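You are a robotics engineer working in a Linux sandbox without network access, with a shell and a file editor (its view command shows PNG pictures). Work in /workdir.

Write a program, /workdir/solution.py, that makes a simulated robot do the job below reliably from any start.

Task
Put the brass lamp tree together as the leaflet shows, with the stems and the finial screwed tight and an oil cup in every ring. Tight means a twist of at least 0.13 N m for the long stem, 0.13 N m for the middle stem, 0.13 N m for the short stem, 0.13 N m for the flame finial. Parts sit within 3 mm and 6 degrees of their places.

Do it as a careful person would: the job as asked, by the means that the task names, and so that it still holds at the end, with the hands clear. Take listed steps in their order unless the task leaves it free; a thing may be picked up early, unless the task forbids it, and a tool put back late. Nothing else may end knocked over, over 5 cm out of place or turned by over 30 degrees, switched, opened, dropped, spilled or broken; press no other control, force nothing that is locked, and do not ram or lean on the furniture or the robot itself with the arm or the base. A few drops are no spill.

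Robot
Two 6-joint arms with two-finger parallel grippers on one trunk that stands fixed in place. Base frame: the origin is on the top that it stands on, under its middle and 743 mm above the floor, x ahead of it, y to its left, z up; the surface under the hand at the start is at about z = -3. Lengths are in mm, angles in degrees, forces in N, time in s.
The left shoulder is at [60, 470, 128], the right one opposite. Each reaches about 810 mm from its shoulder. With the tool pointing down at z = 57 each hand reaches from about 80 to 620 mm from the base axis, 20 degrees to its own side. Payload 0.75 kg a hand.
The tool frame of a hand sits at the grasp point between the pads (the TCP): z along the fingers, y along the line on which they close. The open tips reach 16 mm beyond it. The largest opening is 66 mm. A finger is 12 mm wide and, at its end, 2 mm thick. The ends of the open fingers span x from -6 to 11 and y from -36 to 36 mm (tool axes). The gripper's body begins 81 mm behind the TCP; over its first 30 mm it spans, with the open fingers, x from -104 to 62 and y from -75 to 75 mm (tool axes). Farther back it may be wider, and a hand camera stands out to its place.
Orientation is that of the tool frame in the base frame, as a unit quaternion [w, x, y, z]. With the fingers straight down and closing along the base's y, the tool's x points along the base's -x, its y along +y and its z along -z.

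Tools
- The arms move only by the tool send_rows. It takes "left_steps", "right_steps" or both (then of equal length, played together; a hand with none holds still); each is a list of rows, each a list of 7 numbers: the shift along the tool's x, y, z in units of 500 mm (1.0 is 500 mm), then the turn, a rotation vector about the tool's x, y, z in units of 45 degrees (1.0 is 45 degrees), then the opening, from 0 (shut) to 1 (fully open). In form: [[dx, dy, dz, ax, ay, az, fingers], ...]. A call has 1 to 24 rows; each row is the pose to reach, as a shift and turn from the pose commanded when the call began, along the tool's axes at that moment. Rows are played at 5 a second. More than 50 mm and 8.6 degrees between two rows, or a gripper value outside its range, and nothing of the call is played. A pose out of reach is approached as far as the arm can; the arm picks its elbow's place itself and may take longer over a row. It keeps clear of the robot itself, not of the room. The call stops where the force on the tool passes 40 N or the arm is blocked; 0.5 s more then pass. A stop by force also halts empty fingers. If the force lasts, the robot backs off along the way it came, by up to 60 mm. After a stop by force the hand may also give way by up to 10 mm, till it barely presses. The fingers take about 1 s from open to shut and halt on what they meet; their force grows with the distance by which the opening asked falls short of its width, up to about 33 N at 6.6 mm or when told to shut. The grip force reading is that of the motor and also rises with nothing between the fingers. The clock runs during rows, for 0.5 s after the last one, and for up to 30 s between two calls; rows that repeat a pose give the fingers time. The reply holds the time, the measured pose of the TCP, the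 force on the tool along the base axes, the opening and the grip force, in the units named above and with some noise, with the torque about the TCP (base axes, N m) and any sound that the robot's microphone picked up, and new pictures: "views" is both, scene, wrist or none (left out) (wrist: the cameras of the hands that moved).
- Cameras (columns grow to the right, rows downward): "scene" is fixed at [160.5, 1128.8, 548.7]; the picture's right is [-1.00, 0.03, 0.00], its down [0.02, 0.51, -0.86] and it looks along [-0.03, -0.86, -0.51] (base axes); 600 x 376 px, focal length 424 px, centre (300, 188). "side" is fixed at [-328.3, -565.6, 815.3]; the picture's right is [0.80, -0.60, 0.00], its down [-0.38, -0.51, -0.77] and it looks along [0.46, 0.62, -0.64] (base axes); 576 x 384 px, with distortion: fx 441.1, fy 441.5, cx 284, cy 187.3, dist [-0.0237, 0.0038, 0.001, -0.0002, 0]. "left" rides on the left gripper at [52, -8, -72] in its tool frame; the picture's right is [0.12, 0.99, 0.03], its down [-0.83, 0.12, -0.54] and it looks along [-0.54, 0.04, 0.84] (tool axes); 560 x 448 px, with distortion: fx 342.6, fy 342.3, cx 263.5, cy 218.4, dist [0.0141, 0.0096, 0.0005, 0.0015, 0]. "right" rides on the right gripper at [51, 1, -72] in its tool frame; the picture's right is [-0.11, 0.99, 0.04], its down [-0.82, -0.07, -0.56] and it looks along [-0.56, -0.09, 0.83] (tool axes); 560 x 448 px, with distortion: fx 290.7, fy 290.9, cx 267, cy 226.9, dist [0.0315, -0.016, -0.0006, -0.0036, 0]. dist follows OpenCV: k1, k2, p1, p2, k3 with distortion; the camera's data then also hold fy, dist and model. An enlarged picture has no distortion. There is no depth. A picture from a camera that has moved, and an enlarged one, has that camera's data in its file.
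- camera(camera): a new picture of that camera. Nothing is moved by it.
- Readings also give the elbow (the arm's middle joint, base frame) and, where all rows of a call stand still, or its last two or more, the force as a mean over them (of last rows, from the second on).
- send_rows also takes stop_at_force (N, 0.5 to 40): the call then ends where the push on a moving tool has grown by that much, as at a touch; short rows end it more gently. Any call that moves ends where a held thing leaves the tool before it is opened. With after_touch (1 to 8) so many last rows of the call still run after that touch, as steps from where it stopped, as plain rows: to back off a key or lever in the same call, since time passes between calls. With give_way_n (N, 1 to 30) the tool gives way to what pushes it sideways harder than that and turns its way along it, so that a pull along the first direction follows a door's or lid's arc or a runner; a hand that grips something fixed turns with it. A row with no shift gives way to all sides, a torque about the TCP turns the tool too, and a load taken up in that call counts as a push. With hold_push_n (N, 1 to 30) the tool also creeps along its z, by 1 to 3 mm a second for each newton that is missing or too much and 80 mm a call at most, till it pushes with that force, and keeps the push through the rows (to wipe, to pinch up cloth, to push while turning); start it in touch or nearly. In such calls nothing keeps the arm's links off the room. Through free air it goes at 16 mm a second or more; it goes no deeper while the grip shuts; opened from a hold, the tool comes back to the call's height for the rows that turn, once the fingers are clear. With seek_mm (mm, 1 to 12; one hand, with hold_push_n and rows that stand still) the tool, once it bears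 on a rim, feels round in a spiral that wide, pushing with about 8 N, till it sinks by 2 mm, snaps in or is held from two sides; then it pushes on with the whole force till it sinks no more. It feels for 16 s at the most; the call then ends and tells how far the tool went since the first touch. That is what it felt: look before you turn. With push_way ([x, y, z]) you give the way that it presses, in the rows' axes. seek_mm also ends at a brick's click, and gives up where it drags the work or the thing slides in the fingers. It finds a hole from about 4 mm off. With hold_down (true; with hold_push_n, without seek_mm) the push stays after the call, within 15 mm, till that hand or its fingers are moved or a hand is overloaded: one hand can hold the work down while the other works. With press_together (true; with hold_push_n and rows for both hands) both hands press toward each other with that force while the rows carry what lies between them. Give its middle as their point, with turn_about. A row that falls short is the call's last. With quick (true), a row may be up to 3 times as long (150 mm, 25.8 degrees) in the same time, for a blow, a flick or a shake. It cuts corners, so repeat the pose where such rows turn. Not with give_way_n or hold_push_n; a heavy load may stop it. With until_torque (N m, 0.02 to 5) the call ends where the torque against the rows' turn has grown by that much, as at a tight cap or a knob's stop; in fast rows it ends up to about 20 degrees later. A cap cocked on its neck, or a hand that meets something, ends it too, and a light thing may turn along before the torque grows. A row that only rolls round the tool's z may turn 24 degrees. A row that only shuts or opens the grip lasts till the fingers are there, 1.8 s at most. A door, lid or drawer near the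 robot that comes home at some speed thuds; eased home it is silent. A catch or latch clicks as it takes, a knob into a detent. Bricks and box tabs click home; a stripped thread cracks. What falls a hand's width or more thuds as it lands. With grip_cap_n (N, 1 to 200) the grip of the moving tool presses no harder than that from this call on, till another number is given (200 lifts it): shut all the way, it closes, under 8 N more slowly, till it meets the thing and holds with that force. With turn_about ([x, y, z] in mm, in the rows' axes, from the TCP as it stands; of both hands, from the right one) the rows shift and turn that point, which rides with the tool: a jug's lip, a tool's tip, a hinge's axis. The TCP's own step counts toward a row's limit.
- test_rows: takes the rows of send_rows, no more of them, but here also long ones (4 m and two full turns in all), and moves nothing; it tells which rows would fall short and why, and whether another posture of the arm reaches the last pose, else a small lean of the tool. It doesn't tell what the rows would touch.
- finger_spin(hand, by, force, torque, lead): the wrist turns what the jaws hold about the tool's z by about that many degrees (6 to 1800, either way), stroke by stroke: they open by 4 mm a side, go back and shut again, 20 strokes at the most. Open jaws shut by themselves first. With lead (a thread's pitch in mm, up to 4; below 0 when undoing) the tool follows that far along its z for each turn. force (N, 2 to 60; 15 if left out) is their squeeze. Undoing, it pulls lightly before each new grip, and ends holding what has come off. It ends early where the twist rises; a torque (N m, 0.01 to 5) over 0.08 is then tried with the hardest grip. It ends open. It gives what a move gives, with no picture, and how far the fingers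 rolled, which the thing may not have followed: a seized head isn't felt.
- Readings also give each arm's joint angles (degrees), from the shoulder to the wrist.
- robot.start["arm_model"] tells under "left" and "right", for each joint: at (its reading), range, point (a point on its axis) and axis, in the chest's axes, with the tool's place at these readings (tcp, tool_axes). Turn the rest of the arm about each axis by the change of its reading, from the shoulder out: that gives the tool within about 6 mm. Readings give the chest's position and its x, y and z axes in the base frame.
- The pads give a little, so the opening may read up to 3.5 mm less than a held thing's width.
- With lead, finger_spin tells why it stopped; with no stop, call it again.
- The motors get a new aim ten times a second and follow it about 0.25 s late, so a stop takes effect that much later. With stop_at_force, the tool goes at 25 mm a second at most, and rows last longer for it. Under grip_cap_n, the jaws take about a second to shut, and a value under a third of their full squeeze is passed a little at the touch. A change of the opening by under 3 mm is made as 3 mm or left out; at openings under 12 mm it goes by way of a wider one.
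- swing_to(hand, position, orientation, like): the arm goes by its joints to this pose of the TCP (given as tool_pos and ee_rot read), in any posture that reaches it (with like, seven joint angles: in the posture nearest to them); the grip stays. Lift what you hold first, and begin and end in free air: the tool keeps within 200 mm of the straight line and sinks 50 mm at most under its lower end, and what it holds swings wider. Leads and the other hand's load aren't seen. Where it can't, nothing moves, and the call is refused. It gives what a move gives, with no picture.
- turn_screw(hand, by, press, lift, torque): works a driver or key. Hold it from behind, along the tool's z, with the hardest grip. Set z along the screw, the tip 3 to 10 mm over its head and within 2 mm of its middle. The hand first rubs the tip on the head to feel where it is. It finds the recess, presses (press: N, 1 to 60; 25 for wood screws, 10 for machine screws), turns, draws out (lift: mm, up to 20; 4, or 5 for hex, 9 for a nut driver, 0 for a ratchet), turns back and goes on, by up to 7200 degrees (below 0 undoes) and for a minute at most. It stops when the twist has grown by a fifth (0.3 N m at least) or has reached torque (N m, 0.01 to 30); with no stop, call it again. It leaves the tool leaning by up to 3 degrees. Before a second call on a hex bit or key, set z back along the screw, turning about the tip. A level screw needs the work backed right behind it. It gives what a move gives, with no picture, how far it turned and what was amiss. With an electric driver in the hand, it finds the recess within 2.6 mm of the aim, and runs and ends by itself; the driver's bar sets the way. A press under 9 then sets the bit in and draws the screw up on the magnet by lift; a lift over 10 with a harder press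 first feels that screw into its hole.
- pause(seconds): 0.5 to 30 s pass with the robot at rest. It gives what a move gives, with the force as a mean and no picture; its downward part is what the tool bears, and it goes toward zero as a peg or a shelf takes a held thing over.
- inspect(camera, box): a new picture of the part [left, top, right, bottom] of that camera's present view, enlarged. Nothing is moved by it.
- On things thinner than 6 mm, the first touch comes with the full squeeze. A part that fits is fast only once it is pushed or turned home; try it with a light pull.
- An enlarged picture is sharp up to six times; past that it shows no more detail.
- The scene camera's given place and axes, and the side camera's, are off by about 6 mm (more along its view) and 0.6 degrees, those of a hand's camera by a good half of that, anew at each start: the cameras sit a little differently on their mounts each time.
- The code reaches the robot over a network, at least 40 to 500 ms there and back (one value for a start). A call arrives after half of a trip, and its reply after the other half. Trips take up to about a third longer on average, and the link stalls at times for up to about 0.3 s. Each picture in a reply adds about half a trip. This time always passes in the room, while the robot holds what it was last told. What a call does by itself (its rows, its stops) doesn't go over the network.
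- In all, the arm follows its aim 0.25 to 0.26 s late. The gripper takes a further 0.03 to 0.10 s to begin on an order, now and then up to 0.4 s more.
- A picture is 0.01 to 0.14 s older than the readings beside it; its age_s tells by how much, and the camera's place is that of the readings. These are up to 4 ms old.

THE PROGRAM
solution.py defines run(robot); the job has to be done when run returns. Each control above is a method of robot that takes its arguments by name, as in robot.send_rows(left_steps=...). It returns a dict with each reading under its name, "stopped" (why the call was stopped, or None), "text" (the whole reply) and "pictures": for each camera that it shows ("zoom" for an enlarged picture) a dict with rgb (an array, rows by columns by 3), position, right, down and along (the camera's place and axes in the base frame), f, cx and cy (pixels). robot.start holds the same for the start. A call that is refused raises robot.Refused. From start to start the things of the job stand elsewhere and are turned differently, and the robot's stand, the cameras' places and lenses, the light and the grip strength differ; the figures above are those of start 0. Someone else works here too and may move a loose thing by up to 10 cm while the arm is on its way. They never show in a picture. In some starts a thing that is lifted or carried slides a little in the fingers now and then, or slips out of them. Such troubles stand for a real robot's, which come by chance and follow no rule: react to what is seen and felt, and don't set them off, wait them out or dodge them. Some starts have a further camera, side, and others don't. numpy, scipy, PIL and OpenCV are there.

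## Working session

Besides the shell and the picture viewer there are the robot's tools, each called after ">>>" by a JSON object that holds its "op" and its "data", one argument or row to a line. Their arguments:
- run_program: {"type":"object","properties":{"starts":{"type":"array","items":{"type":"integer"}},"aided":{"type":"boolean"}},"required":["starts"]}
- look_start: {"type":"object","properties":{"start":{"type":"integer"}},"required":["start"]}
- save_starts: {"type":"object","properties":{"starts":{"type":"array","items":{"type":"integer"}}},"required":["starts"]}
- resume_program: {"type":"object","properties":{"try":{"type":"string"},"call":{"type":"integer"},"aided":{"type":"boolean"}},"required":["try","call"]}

Start 0 reads:
clock: 0.0
left_tool_pos: [346.7, 395.8, 263.1]
left_ee_rot: [-0.01, -0.001, 1.0, 0.003]
left_contact_force: [-0.7, 0.4, -1.3]
left_wrist_torque: [-0.03, -0.03, 0.0]
left_grip_width: 66.0
left_grip_force: 0.0
left_joint angles: [14.5, -10.9, 0.0, 95.4, 0.1, 96.8, 14.5]
left_elbow: [61.8, 469.8, 434.1]
right_tool_pos: [394.2, -469.2, 201.6]
right_ee_rot: [-0.01, -0.003, 1.0, 0.001]
right_contact_force: [-0.4, 0.6, 0.0]
right_wrist_torque: [0.02, 0.01, -0.01]
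right_grip_width: 66.0
right_grip_force: 0.2
right_joint angles: [0.1, -3.7, 0.0, 99.4, 0.0, 85.5, -0.3]
right_elbow: [100.1, -470.0, 431.0]
chest position: [-0.1, 0.0, 128.2]
chest axes: [[1.0, 0.0, 0.0], [0.0, 1.0, 0.0], [0.0, 0.0, 1.0]]
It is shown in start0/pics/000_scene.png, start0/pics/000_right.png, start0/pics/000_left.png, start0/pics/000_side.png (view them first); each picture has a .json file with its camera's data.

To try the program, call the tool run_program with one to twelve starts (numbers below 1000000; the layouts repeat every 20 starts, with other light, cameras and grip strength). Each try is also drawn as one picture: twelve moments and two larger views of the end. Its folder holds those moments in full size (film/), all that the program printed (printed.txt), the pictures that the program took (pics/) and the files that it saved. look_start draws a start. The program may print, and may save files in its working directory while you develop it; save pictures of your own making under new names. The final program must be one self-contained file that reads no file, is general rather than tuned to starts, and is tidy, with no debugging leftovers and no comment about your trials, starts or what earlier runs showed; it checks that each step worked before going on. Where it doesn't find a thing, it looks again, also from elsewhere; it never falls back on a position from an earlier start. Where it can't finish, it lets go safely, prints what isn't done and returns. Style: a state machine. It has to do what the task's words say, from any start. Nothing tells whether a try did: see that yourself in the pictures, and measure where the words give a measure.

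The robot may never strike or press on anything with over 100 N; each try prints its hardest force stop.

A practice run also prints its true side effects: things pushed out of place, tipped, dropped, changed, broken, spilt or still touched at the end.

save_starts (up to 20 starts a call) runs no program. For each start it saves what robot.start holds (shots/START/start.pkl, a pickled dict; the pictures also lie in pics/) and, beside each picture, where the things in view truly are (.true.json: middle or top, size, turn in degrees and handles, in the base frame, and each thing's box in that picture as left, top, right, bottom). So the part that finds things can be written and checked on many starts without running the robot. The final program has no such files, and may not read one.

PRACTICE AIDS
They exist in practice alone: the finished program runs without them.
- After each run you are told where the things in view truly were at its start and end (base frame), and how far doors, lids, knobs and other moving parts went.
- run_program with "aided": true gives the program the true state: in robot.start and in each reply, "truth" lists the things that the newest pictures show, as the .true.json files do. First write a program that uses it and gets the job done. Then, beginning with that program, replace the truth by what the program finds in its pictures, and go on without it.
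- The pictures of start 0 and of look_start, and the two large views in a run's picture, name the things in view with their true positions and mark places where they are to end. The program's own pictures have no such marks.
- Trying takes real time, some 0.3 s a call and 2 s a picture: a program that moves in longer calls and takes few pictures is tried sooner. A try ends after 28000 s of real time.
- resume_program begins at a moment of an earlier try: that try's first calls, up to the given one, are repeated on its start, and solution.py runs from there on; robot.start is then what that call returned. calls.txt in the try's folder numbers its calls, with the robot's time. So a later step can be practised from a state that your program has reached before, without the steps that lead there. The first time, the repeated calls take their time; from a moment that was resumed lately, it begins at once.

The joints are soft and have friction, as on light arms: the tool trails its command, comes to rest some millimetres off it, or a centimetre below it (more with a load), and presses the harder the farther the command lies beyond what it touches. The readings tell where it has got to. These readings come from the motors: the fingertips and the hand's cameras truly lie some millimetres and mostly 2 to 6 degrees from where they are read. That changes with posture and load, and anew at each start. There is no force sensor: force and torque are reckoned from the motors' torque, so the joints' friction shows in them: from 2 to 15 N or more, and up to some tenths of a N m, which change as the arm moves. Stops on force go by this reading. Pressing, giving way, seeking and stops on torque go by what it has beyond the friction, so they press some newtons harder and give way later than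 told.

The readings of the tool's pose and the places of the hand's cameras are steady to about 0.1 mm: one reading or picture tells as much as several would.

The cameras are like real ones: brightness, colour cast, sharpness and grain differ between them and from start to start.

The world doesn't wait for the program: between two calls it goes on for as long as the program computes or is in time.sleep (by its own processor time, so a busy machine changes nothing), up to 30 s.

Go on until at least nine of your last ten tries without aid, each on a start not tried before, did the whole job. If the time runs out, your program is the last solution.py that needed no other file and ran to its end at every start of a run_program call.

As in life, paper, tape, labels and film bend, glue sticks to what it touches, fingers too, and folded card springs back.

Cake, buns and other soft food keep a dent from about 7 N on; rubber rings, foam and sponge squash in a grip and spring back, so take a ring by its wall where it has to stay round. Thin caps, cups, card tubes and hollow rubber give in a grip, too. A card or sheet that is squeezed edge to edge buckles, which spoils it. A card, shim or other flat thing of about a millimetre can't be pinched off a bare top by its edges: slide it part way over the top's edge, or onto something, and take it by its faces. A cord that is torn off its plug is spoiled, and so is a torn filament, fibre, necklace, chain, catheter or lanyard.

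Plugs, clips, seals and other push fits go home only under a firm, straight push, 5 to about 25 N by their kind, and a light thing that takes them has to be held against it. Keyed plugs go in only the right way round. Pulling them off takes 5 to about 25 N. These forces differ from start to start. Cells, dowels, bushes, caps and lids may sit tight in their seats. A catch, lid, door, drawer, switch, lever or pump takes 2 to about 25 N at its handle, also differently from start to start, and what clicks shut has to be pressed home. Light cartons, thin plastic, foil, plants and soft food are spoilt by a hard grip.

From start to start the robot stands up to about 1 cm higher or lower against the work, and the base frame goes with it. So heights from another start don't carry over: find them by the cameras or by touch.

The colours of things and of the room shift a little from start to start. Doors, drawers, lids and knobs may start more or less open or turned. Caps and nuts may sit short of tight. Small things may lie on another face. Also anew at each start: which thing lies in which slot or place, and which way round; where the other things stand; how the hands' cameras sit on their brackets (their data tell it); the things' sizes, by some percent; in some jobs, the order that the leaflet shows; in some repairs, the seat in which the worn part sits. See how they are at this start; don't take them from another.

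```bash
cd /workdir && ls -laR . | head -60 && for f in start0/pics/*.json; do echo $f; cat $f; echo; done; nproc; free -g; python3 -V
```

```text
.:
total 16
drwxr-xr-x  4 agent agent 4096 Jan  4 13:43 .
drwxr-xr-x 22 root  root  4096 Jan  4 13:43 ..
drwxr-xr-x  2 agent agent 4096 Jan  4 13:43 pics
drwxr-xr-x  3 agent agent 4096 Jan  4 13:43 start0

./pics:
total 8
drwxr-xr-x 2 agent agent 4096 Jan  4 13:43 .
drwxr-xr-x 4 agent agent 4096 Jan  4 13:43 ..

./start0:
total 12
drwxr-xr-x 3 agent agent 4096 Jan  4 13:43 .
drwxr-xr-x 4 agent agent 4096 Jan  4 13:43 ..
drwxr-xr-x 2 agent agent 4096 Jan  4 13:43 pics

./start0/pics:
total 1200
drwxr-xr-x 2 agent agent   4096 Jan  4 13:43 .
drwxr-xr-x 3 agent agent   4096 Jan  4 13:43 ..
-rw-r--r-- 1 agent agent    270 Jan  1  1970 000_left.json
-rw-r--r-- 1 agent agent 281356 Jan  1  1970 000_left.png
-rw-r--r-- 1 agent agent    276 Jan  1  1970 000_right.json
-rw-r--r-- 1 agent agent 301665 Jan  1  1970 000_right.png
-rw-r--r-- 1 agent agent    196 Jan  1  1970 000_scene.json
-rw-r--r-- 1 agent agent 297024 Jan  1  1970 000_scene.png
-rw-r--r-- 1 agent agent    274 Jan  1  1970 000_side.json
-rw-r--r-- 1 agent agent 316816 Jan  1  1970 000_side.png
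start0/pics/000_left.json
{"position": [295.8, 386.7, 335.9], "right": [-0.1209, 0.9923, -0.0279], "down": [0.8424, 0.1174, 0.526], "along": [0.5252, 0.0401, -0.85], "f": 342.6, "cx": 263.5, "cy": 218.4, "fy": 342.3, "dist": [0.0141, 0.0096, 0.0005, 0.0015, 0], "model": "radial", "age_s": 0.024}
start0/pics/000_right.json
{"position": [344.6, -469.0, 274.7], "right": [0.1032, 0.9939, -0.0386], "down": [0.835, -0.0656, 0.5464], "along": [0.5405, -0.0887, -0.8366], "f": 290.7, "cx": 267.0, "cy": 226.9, "fy": 290.9, "dist": [0.0315, -0.016, -0.0006, -0.0036, 0], "model": "radial", "age_s": 0.046}
start0/pics/000_scene.json
{"position": [160.5, 1128.8, 548.7], "right": [-0.9995, 0.0331, 0.0], "down": [0.0168, 0.5079, -0.8613], "along": [-0.0285, -0.8608, -0.5082], "f": 424.0, "cx": 300.0, "cy": 188.0, "age_s": 0.093}
start0/pics/000_side.json
{"position": [-328.3, -565.6, 815.3], "right": [0.8036, -0.5952, 0.0], "down": [-0.381, -0.5144, -0.7683], "along": [0.4573, 0.6174, -0.6401], "f": 441.1, "cx": 284.0, "cy": 187.3, "fy": 441.5, "dist": [-0.0237, 0.0038, 0.001, -0.0002, 0], "model": "radial", "age_s": 0.079}
2
               total        used        free      shared  buff/cache   available
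Mem:               3           0           3           0           0           3
Swap:              0           0           0
Python 3.13.15
```

View /workdir/start0/pics/000_scene.png

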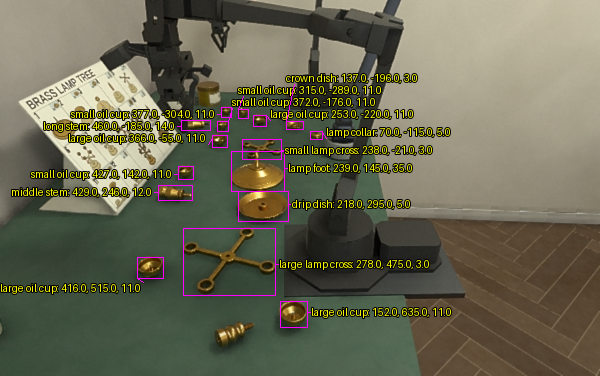

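View /workdir/start0/pics/000_right.png

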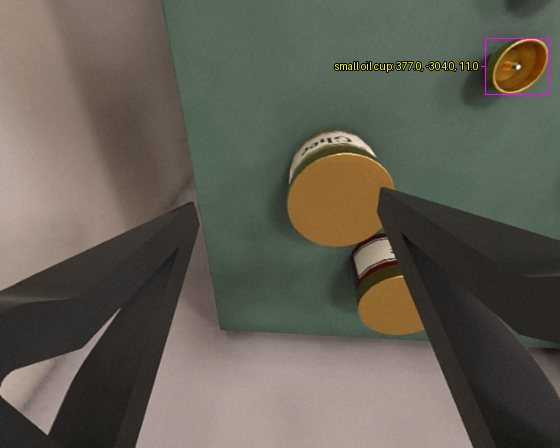

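View /workdir/start0/pics/000_left.png

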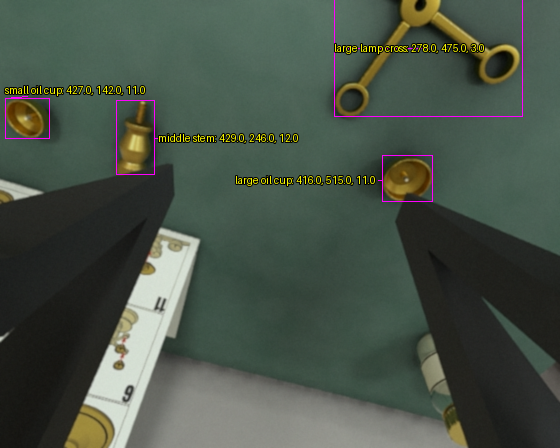

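View /workdir/start0/pics/000_side.png

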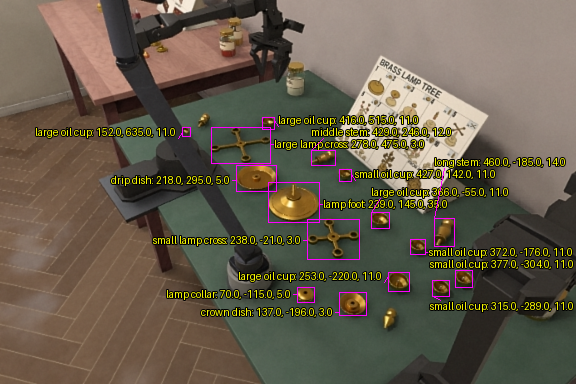

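>>> {"op": "save_starts", "data": {
  "starts": [0,1,2,3,4,5,6,7,8,9,10,11,12,13,14,15,16,17,18,19]
}}

```text
shots/0: start.pkl, pics/000_scene.true.json, pics/000_right.true.json, pics/000_left.true.json, pics/000_side.true.json
shots/1: start.pkl, pics/000_scene.true.json, pics/000_right.true.json, pics/000_left.true.json, pics/000_side.true.json
shots/2: start.pkl, pics/000_scene.true.json, pics/000_right.true.json, pics/000_left.true.json, pics/000_side.true.json
shots/3: start.pkl, pics/000_scene.true.json, pics/000_right.true.json, pics/000_left.true.json, pics/000_side.true.json
shots/4: start.pkl, pics/000_scene.true.json, pics/000_right.true.json, pics/000_left.true.json, pics/000_side.true.json
shots/5: start.pkl, pics/000_scene.true.json, pics/000_right.true.json, pics/000_left.true.json, pics/000_side.true.json
shots/6: start.pkl, pics/000_scene.true.json, pics/000_right.true.json, pics/000_left.true.json, pics/000_side.true.json
shots/7: start.pkl, pics/000_scene.true.json, pics/000_right.true.json, pics/000_left.true.json, pics/000_side.true.json
shots/8: start.pkl, pics/000_scene.true.json, pics/000_right.true.json, pics/000_left.true.json, pics/000_side.true.json
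shots/9: start.pkl, pics/000_scene.true.json, pics/000_right.true.json, pics/000_left.true.json, pics/000_side.true.json
shots/10: start.pkl, pics/000_scene.true.json, pics/000_right.true.json, pics/000_left.true.json, pics/000_side.true.json
shots/11: start.pkl, pics/000_scene.true.json, pics/000_right.true.json, pics/000_left.true.json, pics/000_side.true.json
shots/12: start.pkl, pics/000_scene.true.json, pics/000_right.true.json, pics/000_left.true.json, pics/000_side.true.json
shots/13: start.pkl, pics/000_scene.true.json, pics/000_right.true.json, pics/000_left.true.json, pics/000_side.true.json
shots/14: start.pkl, pics/000_scene.true.json, pics/000_right.true.json, pics/000_left.true.json, pics/000_side.true.json
shots/15: start.pkl, pics/000_scene.true.json, pics/000_right.true.json, pics/000_left.true.json, pics/000_side.true.json
shots/16: start.pkl, pics/000_scene.true.json, pics/000_right.true.json, pics/000_left.true.json, pics/000_side.true.json
shots/17: start.pkl, pics/000_scene.true.json, pics/000_right.true.json, pics/000_left.true.json, pics/000_side.true.json
shots/18: start.pkl, pics/000_scene.true.json, pics/000_right.true.json, pics/000_left.true.json, pics/000_side.true.json
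shots/19: start.pkl, pics/000_scene.true.json, pics/000_right.true.json, pics/000_left.true.json, pics/000_side.true.json
```

```bash
cd /workdir && ls -la shots/0 shots/0/pics && cat shots/0/pics/000_side.true.json; echo; python3 -c "
import pickle
d=pickle.load(open('shots/0/start.pkl','rb'))
for k,v in d.items():
    if k=='pictures':
        for c,p in v.items():
            print(c,{kk:(vv if kk!='rgb' else vv.shape) for kk,vv in p.items()})
    else: print(repr(k),v)
"; pip list 2>/dev/null; which gcc g++ cc clang
```

```text
shots/0:
total 2800
drwxr-xr-x  3 agent agent    4096 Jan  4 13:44 .
drwxr-xr-x 22 agent agent    4096 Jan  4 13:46 ..
drwxr-xr-x  2 agent agent    4096 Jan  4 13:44 pics
-rw-r--r--  1 agent agent 2851015 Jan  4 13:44 start.pkl

shots/0/pics:
total 1232
drwxr-xr-x 2 agent agent   4096 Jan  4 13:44 .
drwxr-xr-x 3 agent agent   4096 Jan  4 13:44 ..
-rw-r--r-- 1 agent agent    270 Jan  1  1970 000_left.json
-rw-r--r-- 1 agent agent 291866 Jan  1  1970 000_left.png
-rw-r--r-- 1 agent agent   2377 Jan  1  1970 000_left.true.json
-rw-r--r-- 1 agent agent    276 Jan  1  1970 000_right.json
-rw-r--r-- 1 agent agent 322998 Jan  1  1970 000_right.png
-rw-r--r-- 1 agent agent   2292 Jan  1  1970 000_right.true.json
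-rw-r--r-- 1 agent agent    196 Jan  1  1970 000_scene.json
-rw-r--r-- 1 agent agent 289369 Jan  1  1970 000_scene.png
-rw-r--r-- 1 agent agent   2729 Jan  1  1970 000_scene.true.json
-rw-r--r-- 1 agent agent    274 Jan  1  1970 000_side.json
-rw-r--r-- 1 agent agent 308653 Jan  1  1970 000_side.png
-rw-r--r-- 1 agent agent   2729 Jan  1  1970 000_side.true.json
{"time_s": 0.0, "things": [{"name": "lamp foot", "centre": [239.0, 145.0, 35.0], "size": [139.0, 139.0, 76.0], "yaw": -100.0, "tilt": 0, "foot_top_z": [-3.0, 73.0], "box": [268, 182, 319, 222]}, {"name": "drip dish", "centre": [218.0, 295.0, 5.0], "size": [119.0, 119.0, 15.0], "yaw": -81.0, "tilt": 0, "foot_top_z": [-3.0, 12.0], "box": [236, 165, 276, 191]}, {"name": "lamp collar", "centre": [70.0, -115.0, 5.0], "size": [36.0, 36.0, 15.0], "yaw": 73.0, "tilt": 0, "foot_top_z": [-3.0, 12.0], "box": [297, 287, 314, 302]}, {"name": "large lamp cross", "centre": [278.0, 475.0, 3.0], "size": [197.0, 197.0, 10.0], "yaw": -111.0, "tilt": 0, "foot_top_z": [-3.0, 8.0], "box": [211, 127, 270, 163]}, {"name": "large oil cup", "centre": [152.0, 635.0, 11.0], "size": [45.0, 42.0, 26.0], "yaw": 38.0, "tilt": 0, "foot_top_z": [-3.0, 24.0], "box": [182, 127, 190, 136]}, {"name": "large oil cup", "centre": [253.0, -220.0, 11.0], "size": [45.0, 42.0, 26.0], "yaw": -114.0, "tilt": 0, "foot_top_z": [-3.0, 24.0], "box": [388, 272, 409, 291]}, {"name": "large oil cup", "centre": [416.0, 515.0, 11.0], "size": [45.0, 42.0, 26.0], "yaw": -126.0, "tilt": 0, "foot_top_z": [-3.0, 24.0], "box": [262, 117, 274, 129]}, {"name": "large oil cup", "centre": [366.0, -55.0, 11.0], "size": [45.0, 42.0, 26.0], "yaw": -13.0, "tilt": 0, "foot_top_z": [-3.0, 24.0], "box": [371, 212, 389, 228]}, {"name": "small lamp cross", "centre": [238.0, -21.0, 3.0],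 "size": [130.0, 130.0, 10.0], "yaw": -30.0, "tilt": 0, "foot_top_z": [-3.0, 8.0], "box": [307, 219, 359, 259]}, {"name": "small oil cup", "centre": [377.0, -304.0, 11.0], "size": [36.0, 34.0, 26.0], "yaw": -123.0, "tilt": 0, "foot_top_z": [-3.0, 24.0], "box": [455, 270, 472, 287]}, {"name": "small oil cup", "centre": [427.0, 142.0, 11.0], "size": [36.0, 34.0, 26.0], "yaw": 165.0, "tilt": 0, "foot_top_z": [-3.0, 24.0], "box": [339, 169, 351, 181]}, {"name": "small oil cup", "centre": [372.0, -176.0, 11.0], "size": [36.0, 34.0, 26.0], "yaw": 172.0, "tilt": 0, "foot_top_z": [-3.0, 24.0], "box": [410, 239, 425, 254]}, {"name": "small oil cup", "centre": [315.0, -289.0, 11.0], "size": [36.0, 34.0, 26.0], "yaw": -38.0, "tilt": 0, "foot_top_z": [-3.0, 24.0], "box": [432, 280, 449, 296]}, {"name": "crown dish", "centre": [137.0, -196.0, 3.0], "size": [59.0, 59.0, 10.0], "yaw": 41.0, "tilt": 0, "foot_top_z": [-3.0, 8.0], "box": [339, 292, 366, 315]}, {"name": "long stem", "centre": [460.0, -185.0, 14.0], "size": [34.0, 34.0, 88.0], "yaw": -160.0, "tilt": 94, "foot_top_z": [-6.0, 33.0], "box": [434, 218, 454, 246]}, {"name": "middle stem", "centre": [429.0, 246.0, 12.0], "size": [31.0, 31.0, 76.0], "yaw": 171.0, "tilt": 95, "foot_top_z": [-6.0, 31.0], "box": [311, 150, 335, 165]}]}
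'stopped' None
'text' clock: 0.0
left_tool_pos: [346.7, 395.8, 263.1]
left_ee_rot: [-0.01, -0.001, 1.0, 0.003]
left_contact_force: [-0.7, 0.4, -1.3]
left_wrist_torque: [-0.03, -0.03, 0.0]
left_grip_width: 66.0
left_grip_force: 0.0
left_joint angles: [14.5, -10.9, 0.0, 95.4, 0.1, 96.8, 14.5]
left_elbow: [61.8, 469.8, 434.1]
right_tool_pos: [394.2, -469.2, 201.6]
right_ee_rot: [-0.01, -0.003, 1.0, 0.001]
right_contact_force: [-0.4, 0.6, 0.0]
right_wrist_torque: [0.02, 0.01, -0.01]
right_grip_width: 66.0
right_grip_force: 0.2
right_joint angles: [0.1, -3.7, 0.0, 99.4, 0.0, 85.5, -0.3]
right_elbow: [100.1, -470.0, 431.0]
chest position: [-0.1, 0.0, 128.2]
chest axes: [[1.0, 0.0, 0.0], [0.0, 1.0, 0.0], [0.0, 0.0, 1.0]]
'clock' 0.0
'left_tool_pos' [346.7, 395.8, 263.1]
'left_ee_rot' [-0.01, -0.001, 1.0, 0.003]
'left_contact_force' [-0.7, 0.4, -1.3]
'left_wrist_torque' [-0.03, -0.03, 0.0]
'left_grip_width' 66.0
'left_grip_force' 0.0
'left_joint angles' [14.5, -10.9, 0.0, 95.4, 0.1, 96.8, 14.5]
'left_elbow' [61.8, 469.8, 434.1]
'right_tool_pos' [394.2, -469.2, 201.6]
'right_ee_rot' [-0.01, -0.003, 1.0, 0.001]
'right_contact_force' [-0.4, 0.6, 0.0]
'right_wrist_torque' [0.02, 0.01, -0.01]
'right_grip_width' 66.0
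'right_grip_force' 0.2
'right_joint angles' [0.1, -3.7, 0.0, 99.4, 0.0, 85.5, -0.3]
'right_elbow' [100.1, -470.0, 431.0]
'chest position' [-0.1, 0.0, 128.2]
'chest axes' [[1.0, 0.0, 0.0], [0.0, 1.0, 0.0], [0.0, 0.0, 1.0]]
scene {'position': array([ 160.5, 1128.8,  548.7]), 'right': array([-0.9995,  0.0331,  0.    ]), 'down': array([ 0.0168,  0.5079, -0.8613]), 'along': array([-0.0285, -0.8608, -0.5082]), 'f': 424.0, 'cx': 300.0, 'cy': 188.0, 'age_s': 0.093, 'rgb': (376, 600, 3)}
right {'position': array([ 344.6, -469. ,  274.7]), 'right': array([ 0.1032,  0.9939, -0.0386]), 'down': array([ 0.835 , -0.0656,  0.5464]), 'along': array([ 0.5405, -0.0887, -0.8366]), 'f': 290.7, 'cx': 267.0, 'cy': 226.9, 'fy': 290.9, 'dist': array([ 0.0315, -0.016 , -0.0006, -0.0036,  0.    ]), 'model': 'radial', 'age_s': 0.046, 'rgb': (448, 560, 3)}
left {'position': array([295.8, 386.7, 335.9]), 'right': array([-0.1209,  0.9923, -0.0279]), 'down': array([0.8424, 0.1174, 0.526 ]), 'along': array([ 0.5252,  0.0401, -0.85  ]), 'f': 342.6, 'cx': 263.5, 'cy': 218.4, 'fy': 342.3, 'dist': array([0.0141, 0.0096, 0.0005, 0.0015, 0.    ]), 'model': 'radial', 'age_s': 0.024, 'rgb': (448, 560, 3)}
side {'position': array([-328.3, -565.6,  815.3]), 'right': array([ 0.8036, -0.5952,  0.    ]), 'down': array([-0.381 , -0.5144, -0.7683]), 'along': array([ 0.4573,  0.6174, -0.6401]), 'f': 441.1, 'cx': 284.0, 'cy': 187.3, 'fy': 441.5, 'dist': array([-0.0237,  0.0038,  0.001 , -0.0002,  0.    ]), 'model': 'radial', 'age_s': 0.079, 'rgb': (384, 576, 3)}
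'arm_model' {'left': {'at': [14.5, -10.89, 0.0, 95.36, 0.06, 96.76, 14.54], 'range': [[-175.0, 175.0], [-104.0, 70.0], [0.0, 0.0], [2.0, 178.0], [-175.0, 175.0], [-105.0, 126.0], [-175.0, 175.0]], 'point': [[60.0, 470.0, -48.0], [60.0, 470.0, 0.0], [60.0, 470.0, 0.0], [61.7, 469.6, 305.9], [254.5, 419.7, 325.2], [350.8, 394.8, 334.8], [348.6, 395.3, 230.1]], 'axis': [[0.0, 0.0, -1.0], [0.2503, 0.9682, 0.0], [0.0, 0.0, 0.0], [0.2503, 0.9682, 0.0], [-0.9636, 0.2492, -0.0965], [0.2504, 0.9681, -0.001], [0.021, -0.0044, 0.9998]], 'slides': [False, False, False, False, False, False, False], 'tcp': [346.7, 395.7, 135.1], 'tool_axes': [[-0.9998, -0.0014, 0.0202], [-0.0013, 1.0, 0.0045], [-0.0202, 0.0044, -0.9998]]}, 'right': {'at': [0.08, -3.71, 0.0, 99.43, 0.05, 85.5, -0.3], 'range': [[-175.0, 175.0], [-104.0, 70.0], [0.0, 0.0], [2.0, 178.0], [-175.0, 175.0], [-105.0, 126.0], [-175.0, 175.0]], 'point': [[60.0, -470.0, -48.0], [60.0, -470.0, 0.0], [60.0, -470.0, 0.0], [100.0, -469.9, 303.3], [299.0, -469.7, 283.3], [398.5, -469.5, 273.3], [396.3, -469.5, 168.6]], 'axis': [[0.0, 0.0, 1.0], [-0.0014, 1.0, 0.0], [0.0, 0.0, 0.0], [-0.0014, 1.0, 0.0], [0.995, 0.0013, -0.0998], [-0.0013, 1.0, 0.0008], [-0.0214, 0.0008, -0.9998]], 'slides': [False, False, False, False, False, False, False], 'tcp': [394.3, -469.4, 73.6], 'tool_axes': [[-0.9998, -0.0058, 0.0206], [-0.0057, 1.0, 0.0009], [-0.0206, 0.0008, -0.9998]]}}which: no gcc in (/usr/local/sbin:/usr/local/bin:/usr/sbin:/usr/bin:/sbin:/bin)
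which: no g++ in (/usr/local/sbin:/usr/local/bin:/usr/sbin:/usr/bin:/sbin:/bin)
which: no cc in (/usr/local/sbin:/usr/local/bin:/usr/sbin:/usr/bin:/sbin:/bin)
which: no clang in (/usr/local/sbin:/usr/local/bin:/usr/sbin:/usr/bin:/sbin:/bin)
```

```bash
cd /workdir && python3 -c "
import numpy, scipy, cv2, PIL
print(numpy.__version__, scipy.__version__, cv2.__version__, PIL.__version__)
import pkgutil
print([m.name for m in pkgutil.iter_modules() if 'site-packages' in str(m.module_finder)])
print([a for a in dir(cv2) if 'dnn' in a.lower() or a=='ml'][:10])
"
cat > tr.py <<'E'
import json,glob,sys
def things(s):
    T={}
    for f in glob.glob(f'shots/{s}/pics/*.true.json'):
        for t in json.load(open(f))['things']:
            T[(t['name'],tuple(t.get('centre',[])))]=t
    return sorted(T.values(),key=lambda t:t['name'])
if __name__=='__main__':
    for s in sys.argv[1:]:
        print('---',s)
        for t in things(s): print({k:v for k,v in t.items() if k!='box'})
E
python3 tr.py 1 2 3; lscpu | head -30
```

```text
2.3.5 1.16.1 4.12.0 12.3.0
['OpenGL', 'PIL', 'absl', 'etils', 'fsspec', 'glfw', 'importlib_resources', 'mujoco', 'numpy', 'scipy', 'typing_extensions', 'zipp']
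['dnn', 'dnn_ClassificationModel', 'dnn_DetectionModel', 'dnn_DictValue', 'dnn_Image2BlobParams', 'dnn_KeypointsModel', 'dnn_Layer', 'dnn_Model', 'dnn_Net', 'dnn_SegmentationModel']
--- 1
{'name': 'crown dish', 'centre': [451.0, -270.0, -3.0], 'size': [57.0, 57.0, 10.0], 'yaw': -1.0, 'tilt': 0, 'foot_top_z': [-8.0, 2.0]}
{'name': 'drip dish', 'centre': [249.0, 254.0, -1.0], 'size': [115.0, 115.0, 14.0], 'yaw': -90.0, 'tilt': 0, 'foot_top_z': [-8.0, 6.0]}
{'name': 'lamp collar', 'centre': [253.0, -293.0, -1.0], 'size': [35.0, 35.0, 14.0], 'yaw': 59.0, 'tilt': 0, 'foot_top_z': [-8.0, 6.0]}
{'name': 'lamp foot', 'centre': [259.0, 30.0, 29.0], 'size': [134.0, 134.0, 73.0], 'yaw': -107.0, 'tilt': 0, 'foot_top_z': [-8.0, 65.0]}
{'name': 'large lamp cross', 'centre': [256.0, 368.0, -3.0], 'size': [192.0, 192.0, 10.0], 'yaw': -46.0, 'tilt': 0, 'foot_top_z': [-8.0, 2.0]}
{'name': 'large oil cup', 'centre': [438.0, -118.0, 5.0], 'size': [43.0, 41.0, 25.0], 'yaw': -109.0, 'tilt': 0, 'foot_top_z': [-8.0, 18.0]}
{'name': 'large oil cup', 'centre': [373.0, -321.0, 5.0], 'size': [43.0, 41.0, 25.0], 'yaw': -22.0, 'tilt': 0, 'foot_top_z': [-8.0, 18.0]}
{'name': 'large oil cup', 'centre': [311.0, -437.0, 5.0], 'size': [43.0, 41.0, 25.0], 'yaw': 39.0, 'tilt': 0, 'foot_top_z': [-8.0, 18.0]}
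{'name': 'large oil cup', 'centre': [396.0, 171.0, 5.0], 'size': [43.0, 41.0, 25.0], 'yaw': 108.0, 'tilt': 0, 'foot_top_z': [-8.0, 18.0]}
{'name': 'long stem', 'centre': [422.0, -5.0, 8.0], 'size': [33.0, 33.0, 86.0], 'yaw': 75.0, 'tilt': 94, 'foot_top_z': [-11.0, 27.0]}
{'name': 'middle stem', 'centre': [446.0, 148.0, 7.0], 'size': [31.0, 31.0, 73.0], 'yaw': 85.0, 'tilt': 95, 'foot_top_z': [-12.0, 25.0]}
{'name': 'small lamp cross', 'centre': [287.0, -148.0, -3.0], 'size': [126.0, 126.0, 10.0], 'yaw': -43.0, 'tilt': 0, 'foot_top_z': [-8.0, 2.0]}
{'name': 'small oil cup', 'centre': [116.0, -203.0, 5.0], 'size': [35.0, 33.0, 25.0], 'yaw': 59.0, 'tilt': 0, 'foot_top_z': [-8.0, 18.0]}
{'name': 'small oil cup', 'centre': [175.0, 603.0, 5.0], 'size': [35.0, 33.0, 25.0], 'yaw': 162.0, 'tilt': 0, 'foot_top_z': [-8.0, 18.0]}
{'name': 'small oil cup', 'centre': [140.0, 89.0, 5.0], 'size': [35.0, 33.0, 25.0], 'yaw': -102.0, 'tilt': 0, 'foot_top_z': [-8.0, 18.0]}
{'name': 'small oil cup', 'centre': [240.0, -378.0, 5.0], 'size': [35.0, 33.0, 25.0], 'yaw': 26.0, 'tilt': 0, 'foot_top_z': [-8.0, 18.0]}
--- 2
{'name': 'crown dish', 'centre': [157.0, -321.0, -4.0], 'size': [58.0, 58.0, 10.0], 'yaw': -17.0, 'tilt': 0, 'foot_top_z': [-9.0, 2.0]}
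{'name': 'drip dish', 'centre': [254.0, 157.0, -1.0], 'size': [118.0, 118.0, 15.0], 'yaw': -53.0, 'tilt': 0, 'foot_top_z': [-9.0, 6.0]}
{'name': 'lamp collar', 'centre': [436.0, -84.0, -1.0], 'size': [35.0, 35.0, 15.0], 'yaw': -74.0, 'tilt': 0, 'foot_top_z': [-9.0, 6.0]}
{'name': 'lamp foot', 'centre': [270.0, -15.0, 29.0], 'size': [138.0, 138.0, 75.0], 'yaw': -80.0, 'tilt': 0, 'foot_top_z': [-9.0, 66.0]}
{'name': 'large lamp cross', 'centre': [270.0, 276.0, -4.0], 'size': [196.0, 196.0, 10.0], 'yaw': -44.0, 'tilt': 0, 'foot_top_z': [-9.0, 2.0]}
{'name': 'large oil cup', 'centre': [218.0, -459.0, 4.0], 'size': [44.0, 42.0, 26.0], 'yaw': 73.0, 'tilt': 0, 'foot_top_z': [-9.0, 17.0]}
{'name': 'large oil cup', 'centre': [382.0, -195.0, 4.0], 'size': [44.0, 42.0, 26.0], 'yaw': -178.0, 'tilt': 0, 'foot_top_z': [-9.0, 17.0]}
{'name': 'large oil cup', 'centre': [437.0, -414.0, 4.0], 'size': [44.0, 42.0, 26.0], 'yaw': 18.0, 'tilt': 0, 'foot_top_z': [-9.0, 17.0]}
{'name': 'large oil cup', 'centre': [385.0, 34.0, 4.0], 'size': [44.0, 42.0, 26.0], 'yaw': 50.0, 'tilt': 0, 'foot_top_z': [-9.0, 17.0]}
{'name': 'long stem', 'centre': [256.0, -402.0, 7.0], 'size': [33.0, 33.0, 88.0], 'yaw': -19.0, 'tilt': 94, 'foot_top_z': [-12.0, 27.0]}
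{'name': 'middle stem', 'centre': [427.0, -257.0, 6.0], 'size': [31.0, 31.0, 75.0], 'yaw': 16.0, 'tilt': 95, 'foot_top_z': [-12.0, 25.0]}
{'name': 'small lamp cross', 'centre': [262.0, -172.0, -4.0], 'size': [129.0, 129.0, 10.0], 'yaw': -28.0, 'tilt': 0, 'foot_top_z': [-9.0, 2.0]}
{'name': 'small oil cup', 'centre': [473.0, -495.0, 4.0], 'size': [35.0, 34.0, 26.0], 'yaw': -64.0, 'tilt': 0, 'foot_top_z': [-9.0, 17.0]}
{'name': 'small oil cup', 'centre': [293.0, -474.0, 4.0], 'size': [35.0, 34.0, 26.0], 'yaw': -124.0, 'tilt': 0, 'foot_top_z': [-9.0, 17.0]}
{'name': 'small oil cup', 'centre': [227.0, 470.0, 4.0], 'size': [35.0, 34.0, 26.0], 'yaw': 110.0, 'tilt': 0, 'foot_top_z': [-9.0, 17.0]}
{'name': 'small oil cup', 'centre': [296.0, 437.0, 4.0], 'size': [35.0, 34.0, 26.0], 'yaw': -120.0, 'tilt': 0, 'foot_top_z': [-9.0, 17.0]}
--- 3
{'name': 'crown dish', 'centre': [515.0, -457.0, 4.0], 'size': [52.0, 52.0, 9.0], 'yaw': 115.0, 'tilt': 0, 'foot_top_z': [-1.0, 8.0]}
{'name': 'drip dish', 'centre': [291.0, 57.0, 6.0], 'size': [105.0, 105.0, 13.0], 'yaw': -104.0, 'tilt': 0, 'foot_top_z': [-1.0, 12.0]}
{'name': 'lamp collar', 'centre': [307.0, -347.0, 6.0], 'size': [32.0, 32.0, 13.0], 'yaw': -50.0, 'tilt': 0, 'foot_top_z': [-1.0, 12.0]}
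{'name': 'lamp foot', 'centre': [299.0, -88.0, 33.0], 'size': [123.0, 123.0, 67.0], 'yaw': -94.0, 'tilt': 0, 'foot_top_z': [-1.0, 66.0]}
{'name': 'large lamp cross', 'centre': [331.0, 244.0, 4.0], 'size': [175.0, 175.0, 9.0], 'yaw': -53.0, 'tilt': 0, 'foot_top_z': [-1.0, 8.0]}
{'name': 'large oil cup', 'centre': [183.0, 80.0, 11.0], 'size': [39.0, 38.0, 23.0], 'yaw': 16.0, 'tilt': 0, 'foot_top_z': [-1.0, 22.0]}
{'name': 'large oil cup', 'centre': [434.0, -139.0, 11.0], 'size': [39.0, 38.0, 23.0], 'yaw': -152.0, 'tilt': 0, 'foot_top_z': [-1.0, 22.0]}
{'name': 'large oil cup', 'centre': [383.0, 85.0, 11.0], 'size': [39.0, 38.0, 23.0], 'yaw': -72.0, 'tilt': 0, 'foot_top_z': [-1.0, 22.0]}
{'name': 'large oil cup', 'centre': [299.0, -249.0, 11.0], 'size': [39.0, 38.0, 23.0], 'yaw': -77.0, 'tilt': 0, 'foot_top_z': [-1.0, 22.0]}
{'name': 'long stem', 'centre': [386.0, -323.0, 13.0], 'size': [30.0, 30.0, 78.0], 'yaw': 109.0, 'tilt': 94, 'foot_top_z': [-4.0, 31.0]}
{'name': 'middle stem', 'centre': [404.0, -23.0, 12.0], 'size': [28.0, 28.0, 67.0], 'yaw': -59.0, 'tilt': 95, 'foot_top_z': [-4.0, 29.0]}
{'name': 'small lamp cross', 'centre': [102.0, -174.0, 4.0], 'size': [115.0, 115.0, 9.0], 'yaw': 151.0, 'tilt': 0, 'foot_top_z': [-1.0, 8.0]}
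{'name': 'small oil cup', 'centre': [297.0, -416.0, 11.0], 'size': [32.0, 30.0, 23.0], 'yaw': -71.0, 'tilt': 0, 'foot_top_z': [-1.0, 22.0]}
{'name': 'small oil cup', 'centre': [201.0, -299.0, 11.0], 'size': [32.0, 30.0, 23.0], 'yaw': -131.0, 'tilt': 0, 'foot_top_z': [-1.0, 22.0]}
{'name': 'small oil cup', 'centre': [432.0, -240.0, 11.0], 'size': [32.0, 30.0, 23.0], 'yaw': 128.0, 'tilt': 0, 'foot_top_z': [-1.0, 22.0]}
{'name': 'small oil cup', 'centre': [370.0, -404.0, 11.0], 'size': [32.0, 30.0, 23.0], 'yaw': -140.0, 'tilt': 0, 'foot_top_z': [-1.0, 22.0]}bash: lscpu: command not found
```

```bash
cd /workdir && python3 -c "
from PIL import Image
import pickle
for g in range(2):
  W=Image.new('RGB',(1800,376*3))
  for i in range(9):
    s=g*9+i+1
    d=pickle.load(open(f'shots/{s}/start.pkl','rb'))
    print(s,list(d['pictures']),d['pictures']['scene']['position'],d['pictures']['scene']['f'],d['pictures']['scene']['rgb'].shape,d['pictures']['left']['f'],d['pictures']['right']['f'],d['pictures'].get('side',{}).get('position'),d['left_tool_pos'],d['right_tool_pos'])
    W.paste(Image.fromarray(d['pictures']['scene']['rgb']),(i%3*600,i//3*376))
  W.save(f'/tmp/m{g}.png')
"
```

```text
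1 ['scene', 'right', 'left', 'side'] [ 460.3 1382.   532.1] 516.5 (376, 600, 3) 268.7 331.8 [-203.6  799.7 1244.1] [276.3, 85.0, 272.7] [314.8, -158.8, 212.9]
2 ['scene', 'right', 'left', 'side'] [ 99.6 933.7 495.3] 463.5 (376, 600, 3) 312.0 262.7 [-463.   896.6  897.9] [332.9, 116.7, 212.5] [319.6, -149.4, 238.7]
3 ['scene', 'right', 'left', 'side'] [-382.8  693.5  547.3] 472.6 (376, 600, 3) 259.4 318.7 [-145.7  769.  1212.9] [393.9, 469.0, 201.9] [362.7, -434.7, 301.7]
4 ['scene', 'right', 'left', 'side'] [-512.6 -556.6  528.1] 516.5 (376, 600, 3) 291.7 335.6 [-426.8 -619.1 1159.9] [286.4, 14.9, 205.8] [374.3, -353.6, 278.0]
5 ['scene', 'right', 'left', 'side'] [ 115.2 1081.   598.7] 399.7 (376, 600, 3) 328.3 301.8 [-249.5 -208.1 1021.8] [304.0, 288.5, 332.6] [286.4, -29.5, 265.3]
6 ['scene', 'right', 'left', 'side'] [-309.3  769.7  422.7] 516.5 (376, 600, 3) 327.6 270.1 [-336.5  874.8 1571.4] [345.2, 72.5, 220.6] [294.0, -197.9, 301.8]
7 ['scene', 'right', 'left', 'side'] [-583.2 -442.9  508.5] 516.5 (376, 600, 3) 321.4 268.6 [ 832.6 1011.6 1128.7] [286.8, 5.5, 217.3] [275.4, -316.3, 346.6]
8 ['scene', 'right', 'left', 'side'] [ -67.7 1260.7  708.9] 516.5 (376, 600, 3) 310.6 323.9 [-212.  1151.7 1473.4] [332.0, 119.5, 217.4] [331.1, -118.5, 217.1]
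9 ['scene', 'right', 'left', 'side'] [ 555.7 1159.   409.3] 516.5 (376, 600, 3) 301.7 276.8 [-440.6  669.1 1030.8] [350.5, 33.8, 219.1] [417.8, -427.7, 244.4]
10 ['scene', 'right', 'left', 'side'] [-903.6 1182.5  830.7] 516.5 (376, 600, 3) 285.7 333.4 [-338.5  671.7  679.5] [393.6, 472.2, 201.2] [299.6, -292.3, 320.7]
11 ['scene', 'right', 'left', 'side'] [  98.1 1125.8  507.4] 487.9 (376, 600, 3) 287.0 330.8 [ 540.5 1183.1 1040.5] [296.7, 193.5, 295.0] [341.1, -85.4, 209.7]
12 ['scene', 'right', 'left', 'side'] [-465.6 -527.3  534.4] 478.7 (376, 600, 3) 301.4 282.5 [ 478.4 1262.2  968. ] [325.5, 135.1, 215.6] [304.6, -180.0, 287.9]
13 ['scene', 'right', 'left', 'side'] [-369.5 -514.   545.6] 413.6 (376, 600, 3) 297.9 286.1 [140.1 976.  734.4] [299.9, 188.1, 302.1] [280.3, -60.0, 216.1]
14 ['scene', 'right', 'left', 'side'] [-509.5  782.   457.7] 462.5 (376, 600, 3) 329.0 276.0 [ 617.9 -681.6  696.1] [314.1, 162.1, 220.6] [271.0, -98.5, 278.8]
15 ['scene', 'right', 'left', 'side'] [-426.5 1277.7  672.1] 516.5 (376, 600, 3) 271.8 320.7 [-692.5  891.9 1498.7] [267.3, 233.4, 331.2] [345.1, -66.0, 213.1]
16 ['scene', 'right', 'left', 'side'] [ 617.5 1108.2  383.8] 516.5 (376, 600, 3) 265.5 321.9 [-123.   710.8 1048.2] [362.9, 418.2, 300.9] [286.3, -12.8, 216.4]
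17 ['scene', 'right', 'left', 'side'] [-242.7 1024.5  508.6] 438.7 (376, 600, 3) 330.0 285.1 [-404.8 -560.2  796.3] [336.6, 474.4, 244.3] [394.6, -470.8, 201.9]
18 ['scene', 'right', 'left', 'side'] [ 149.  1172.2  468.5] 474.0 (376, 600, 3) 310.6 320.2 [ -94.7 -641.3  867.2] [349.5, 228.3, 210.4] [349.9, -31.9, 208.2]
```

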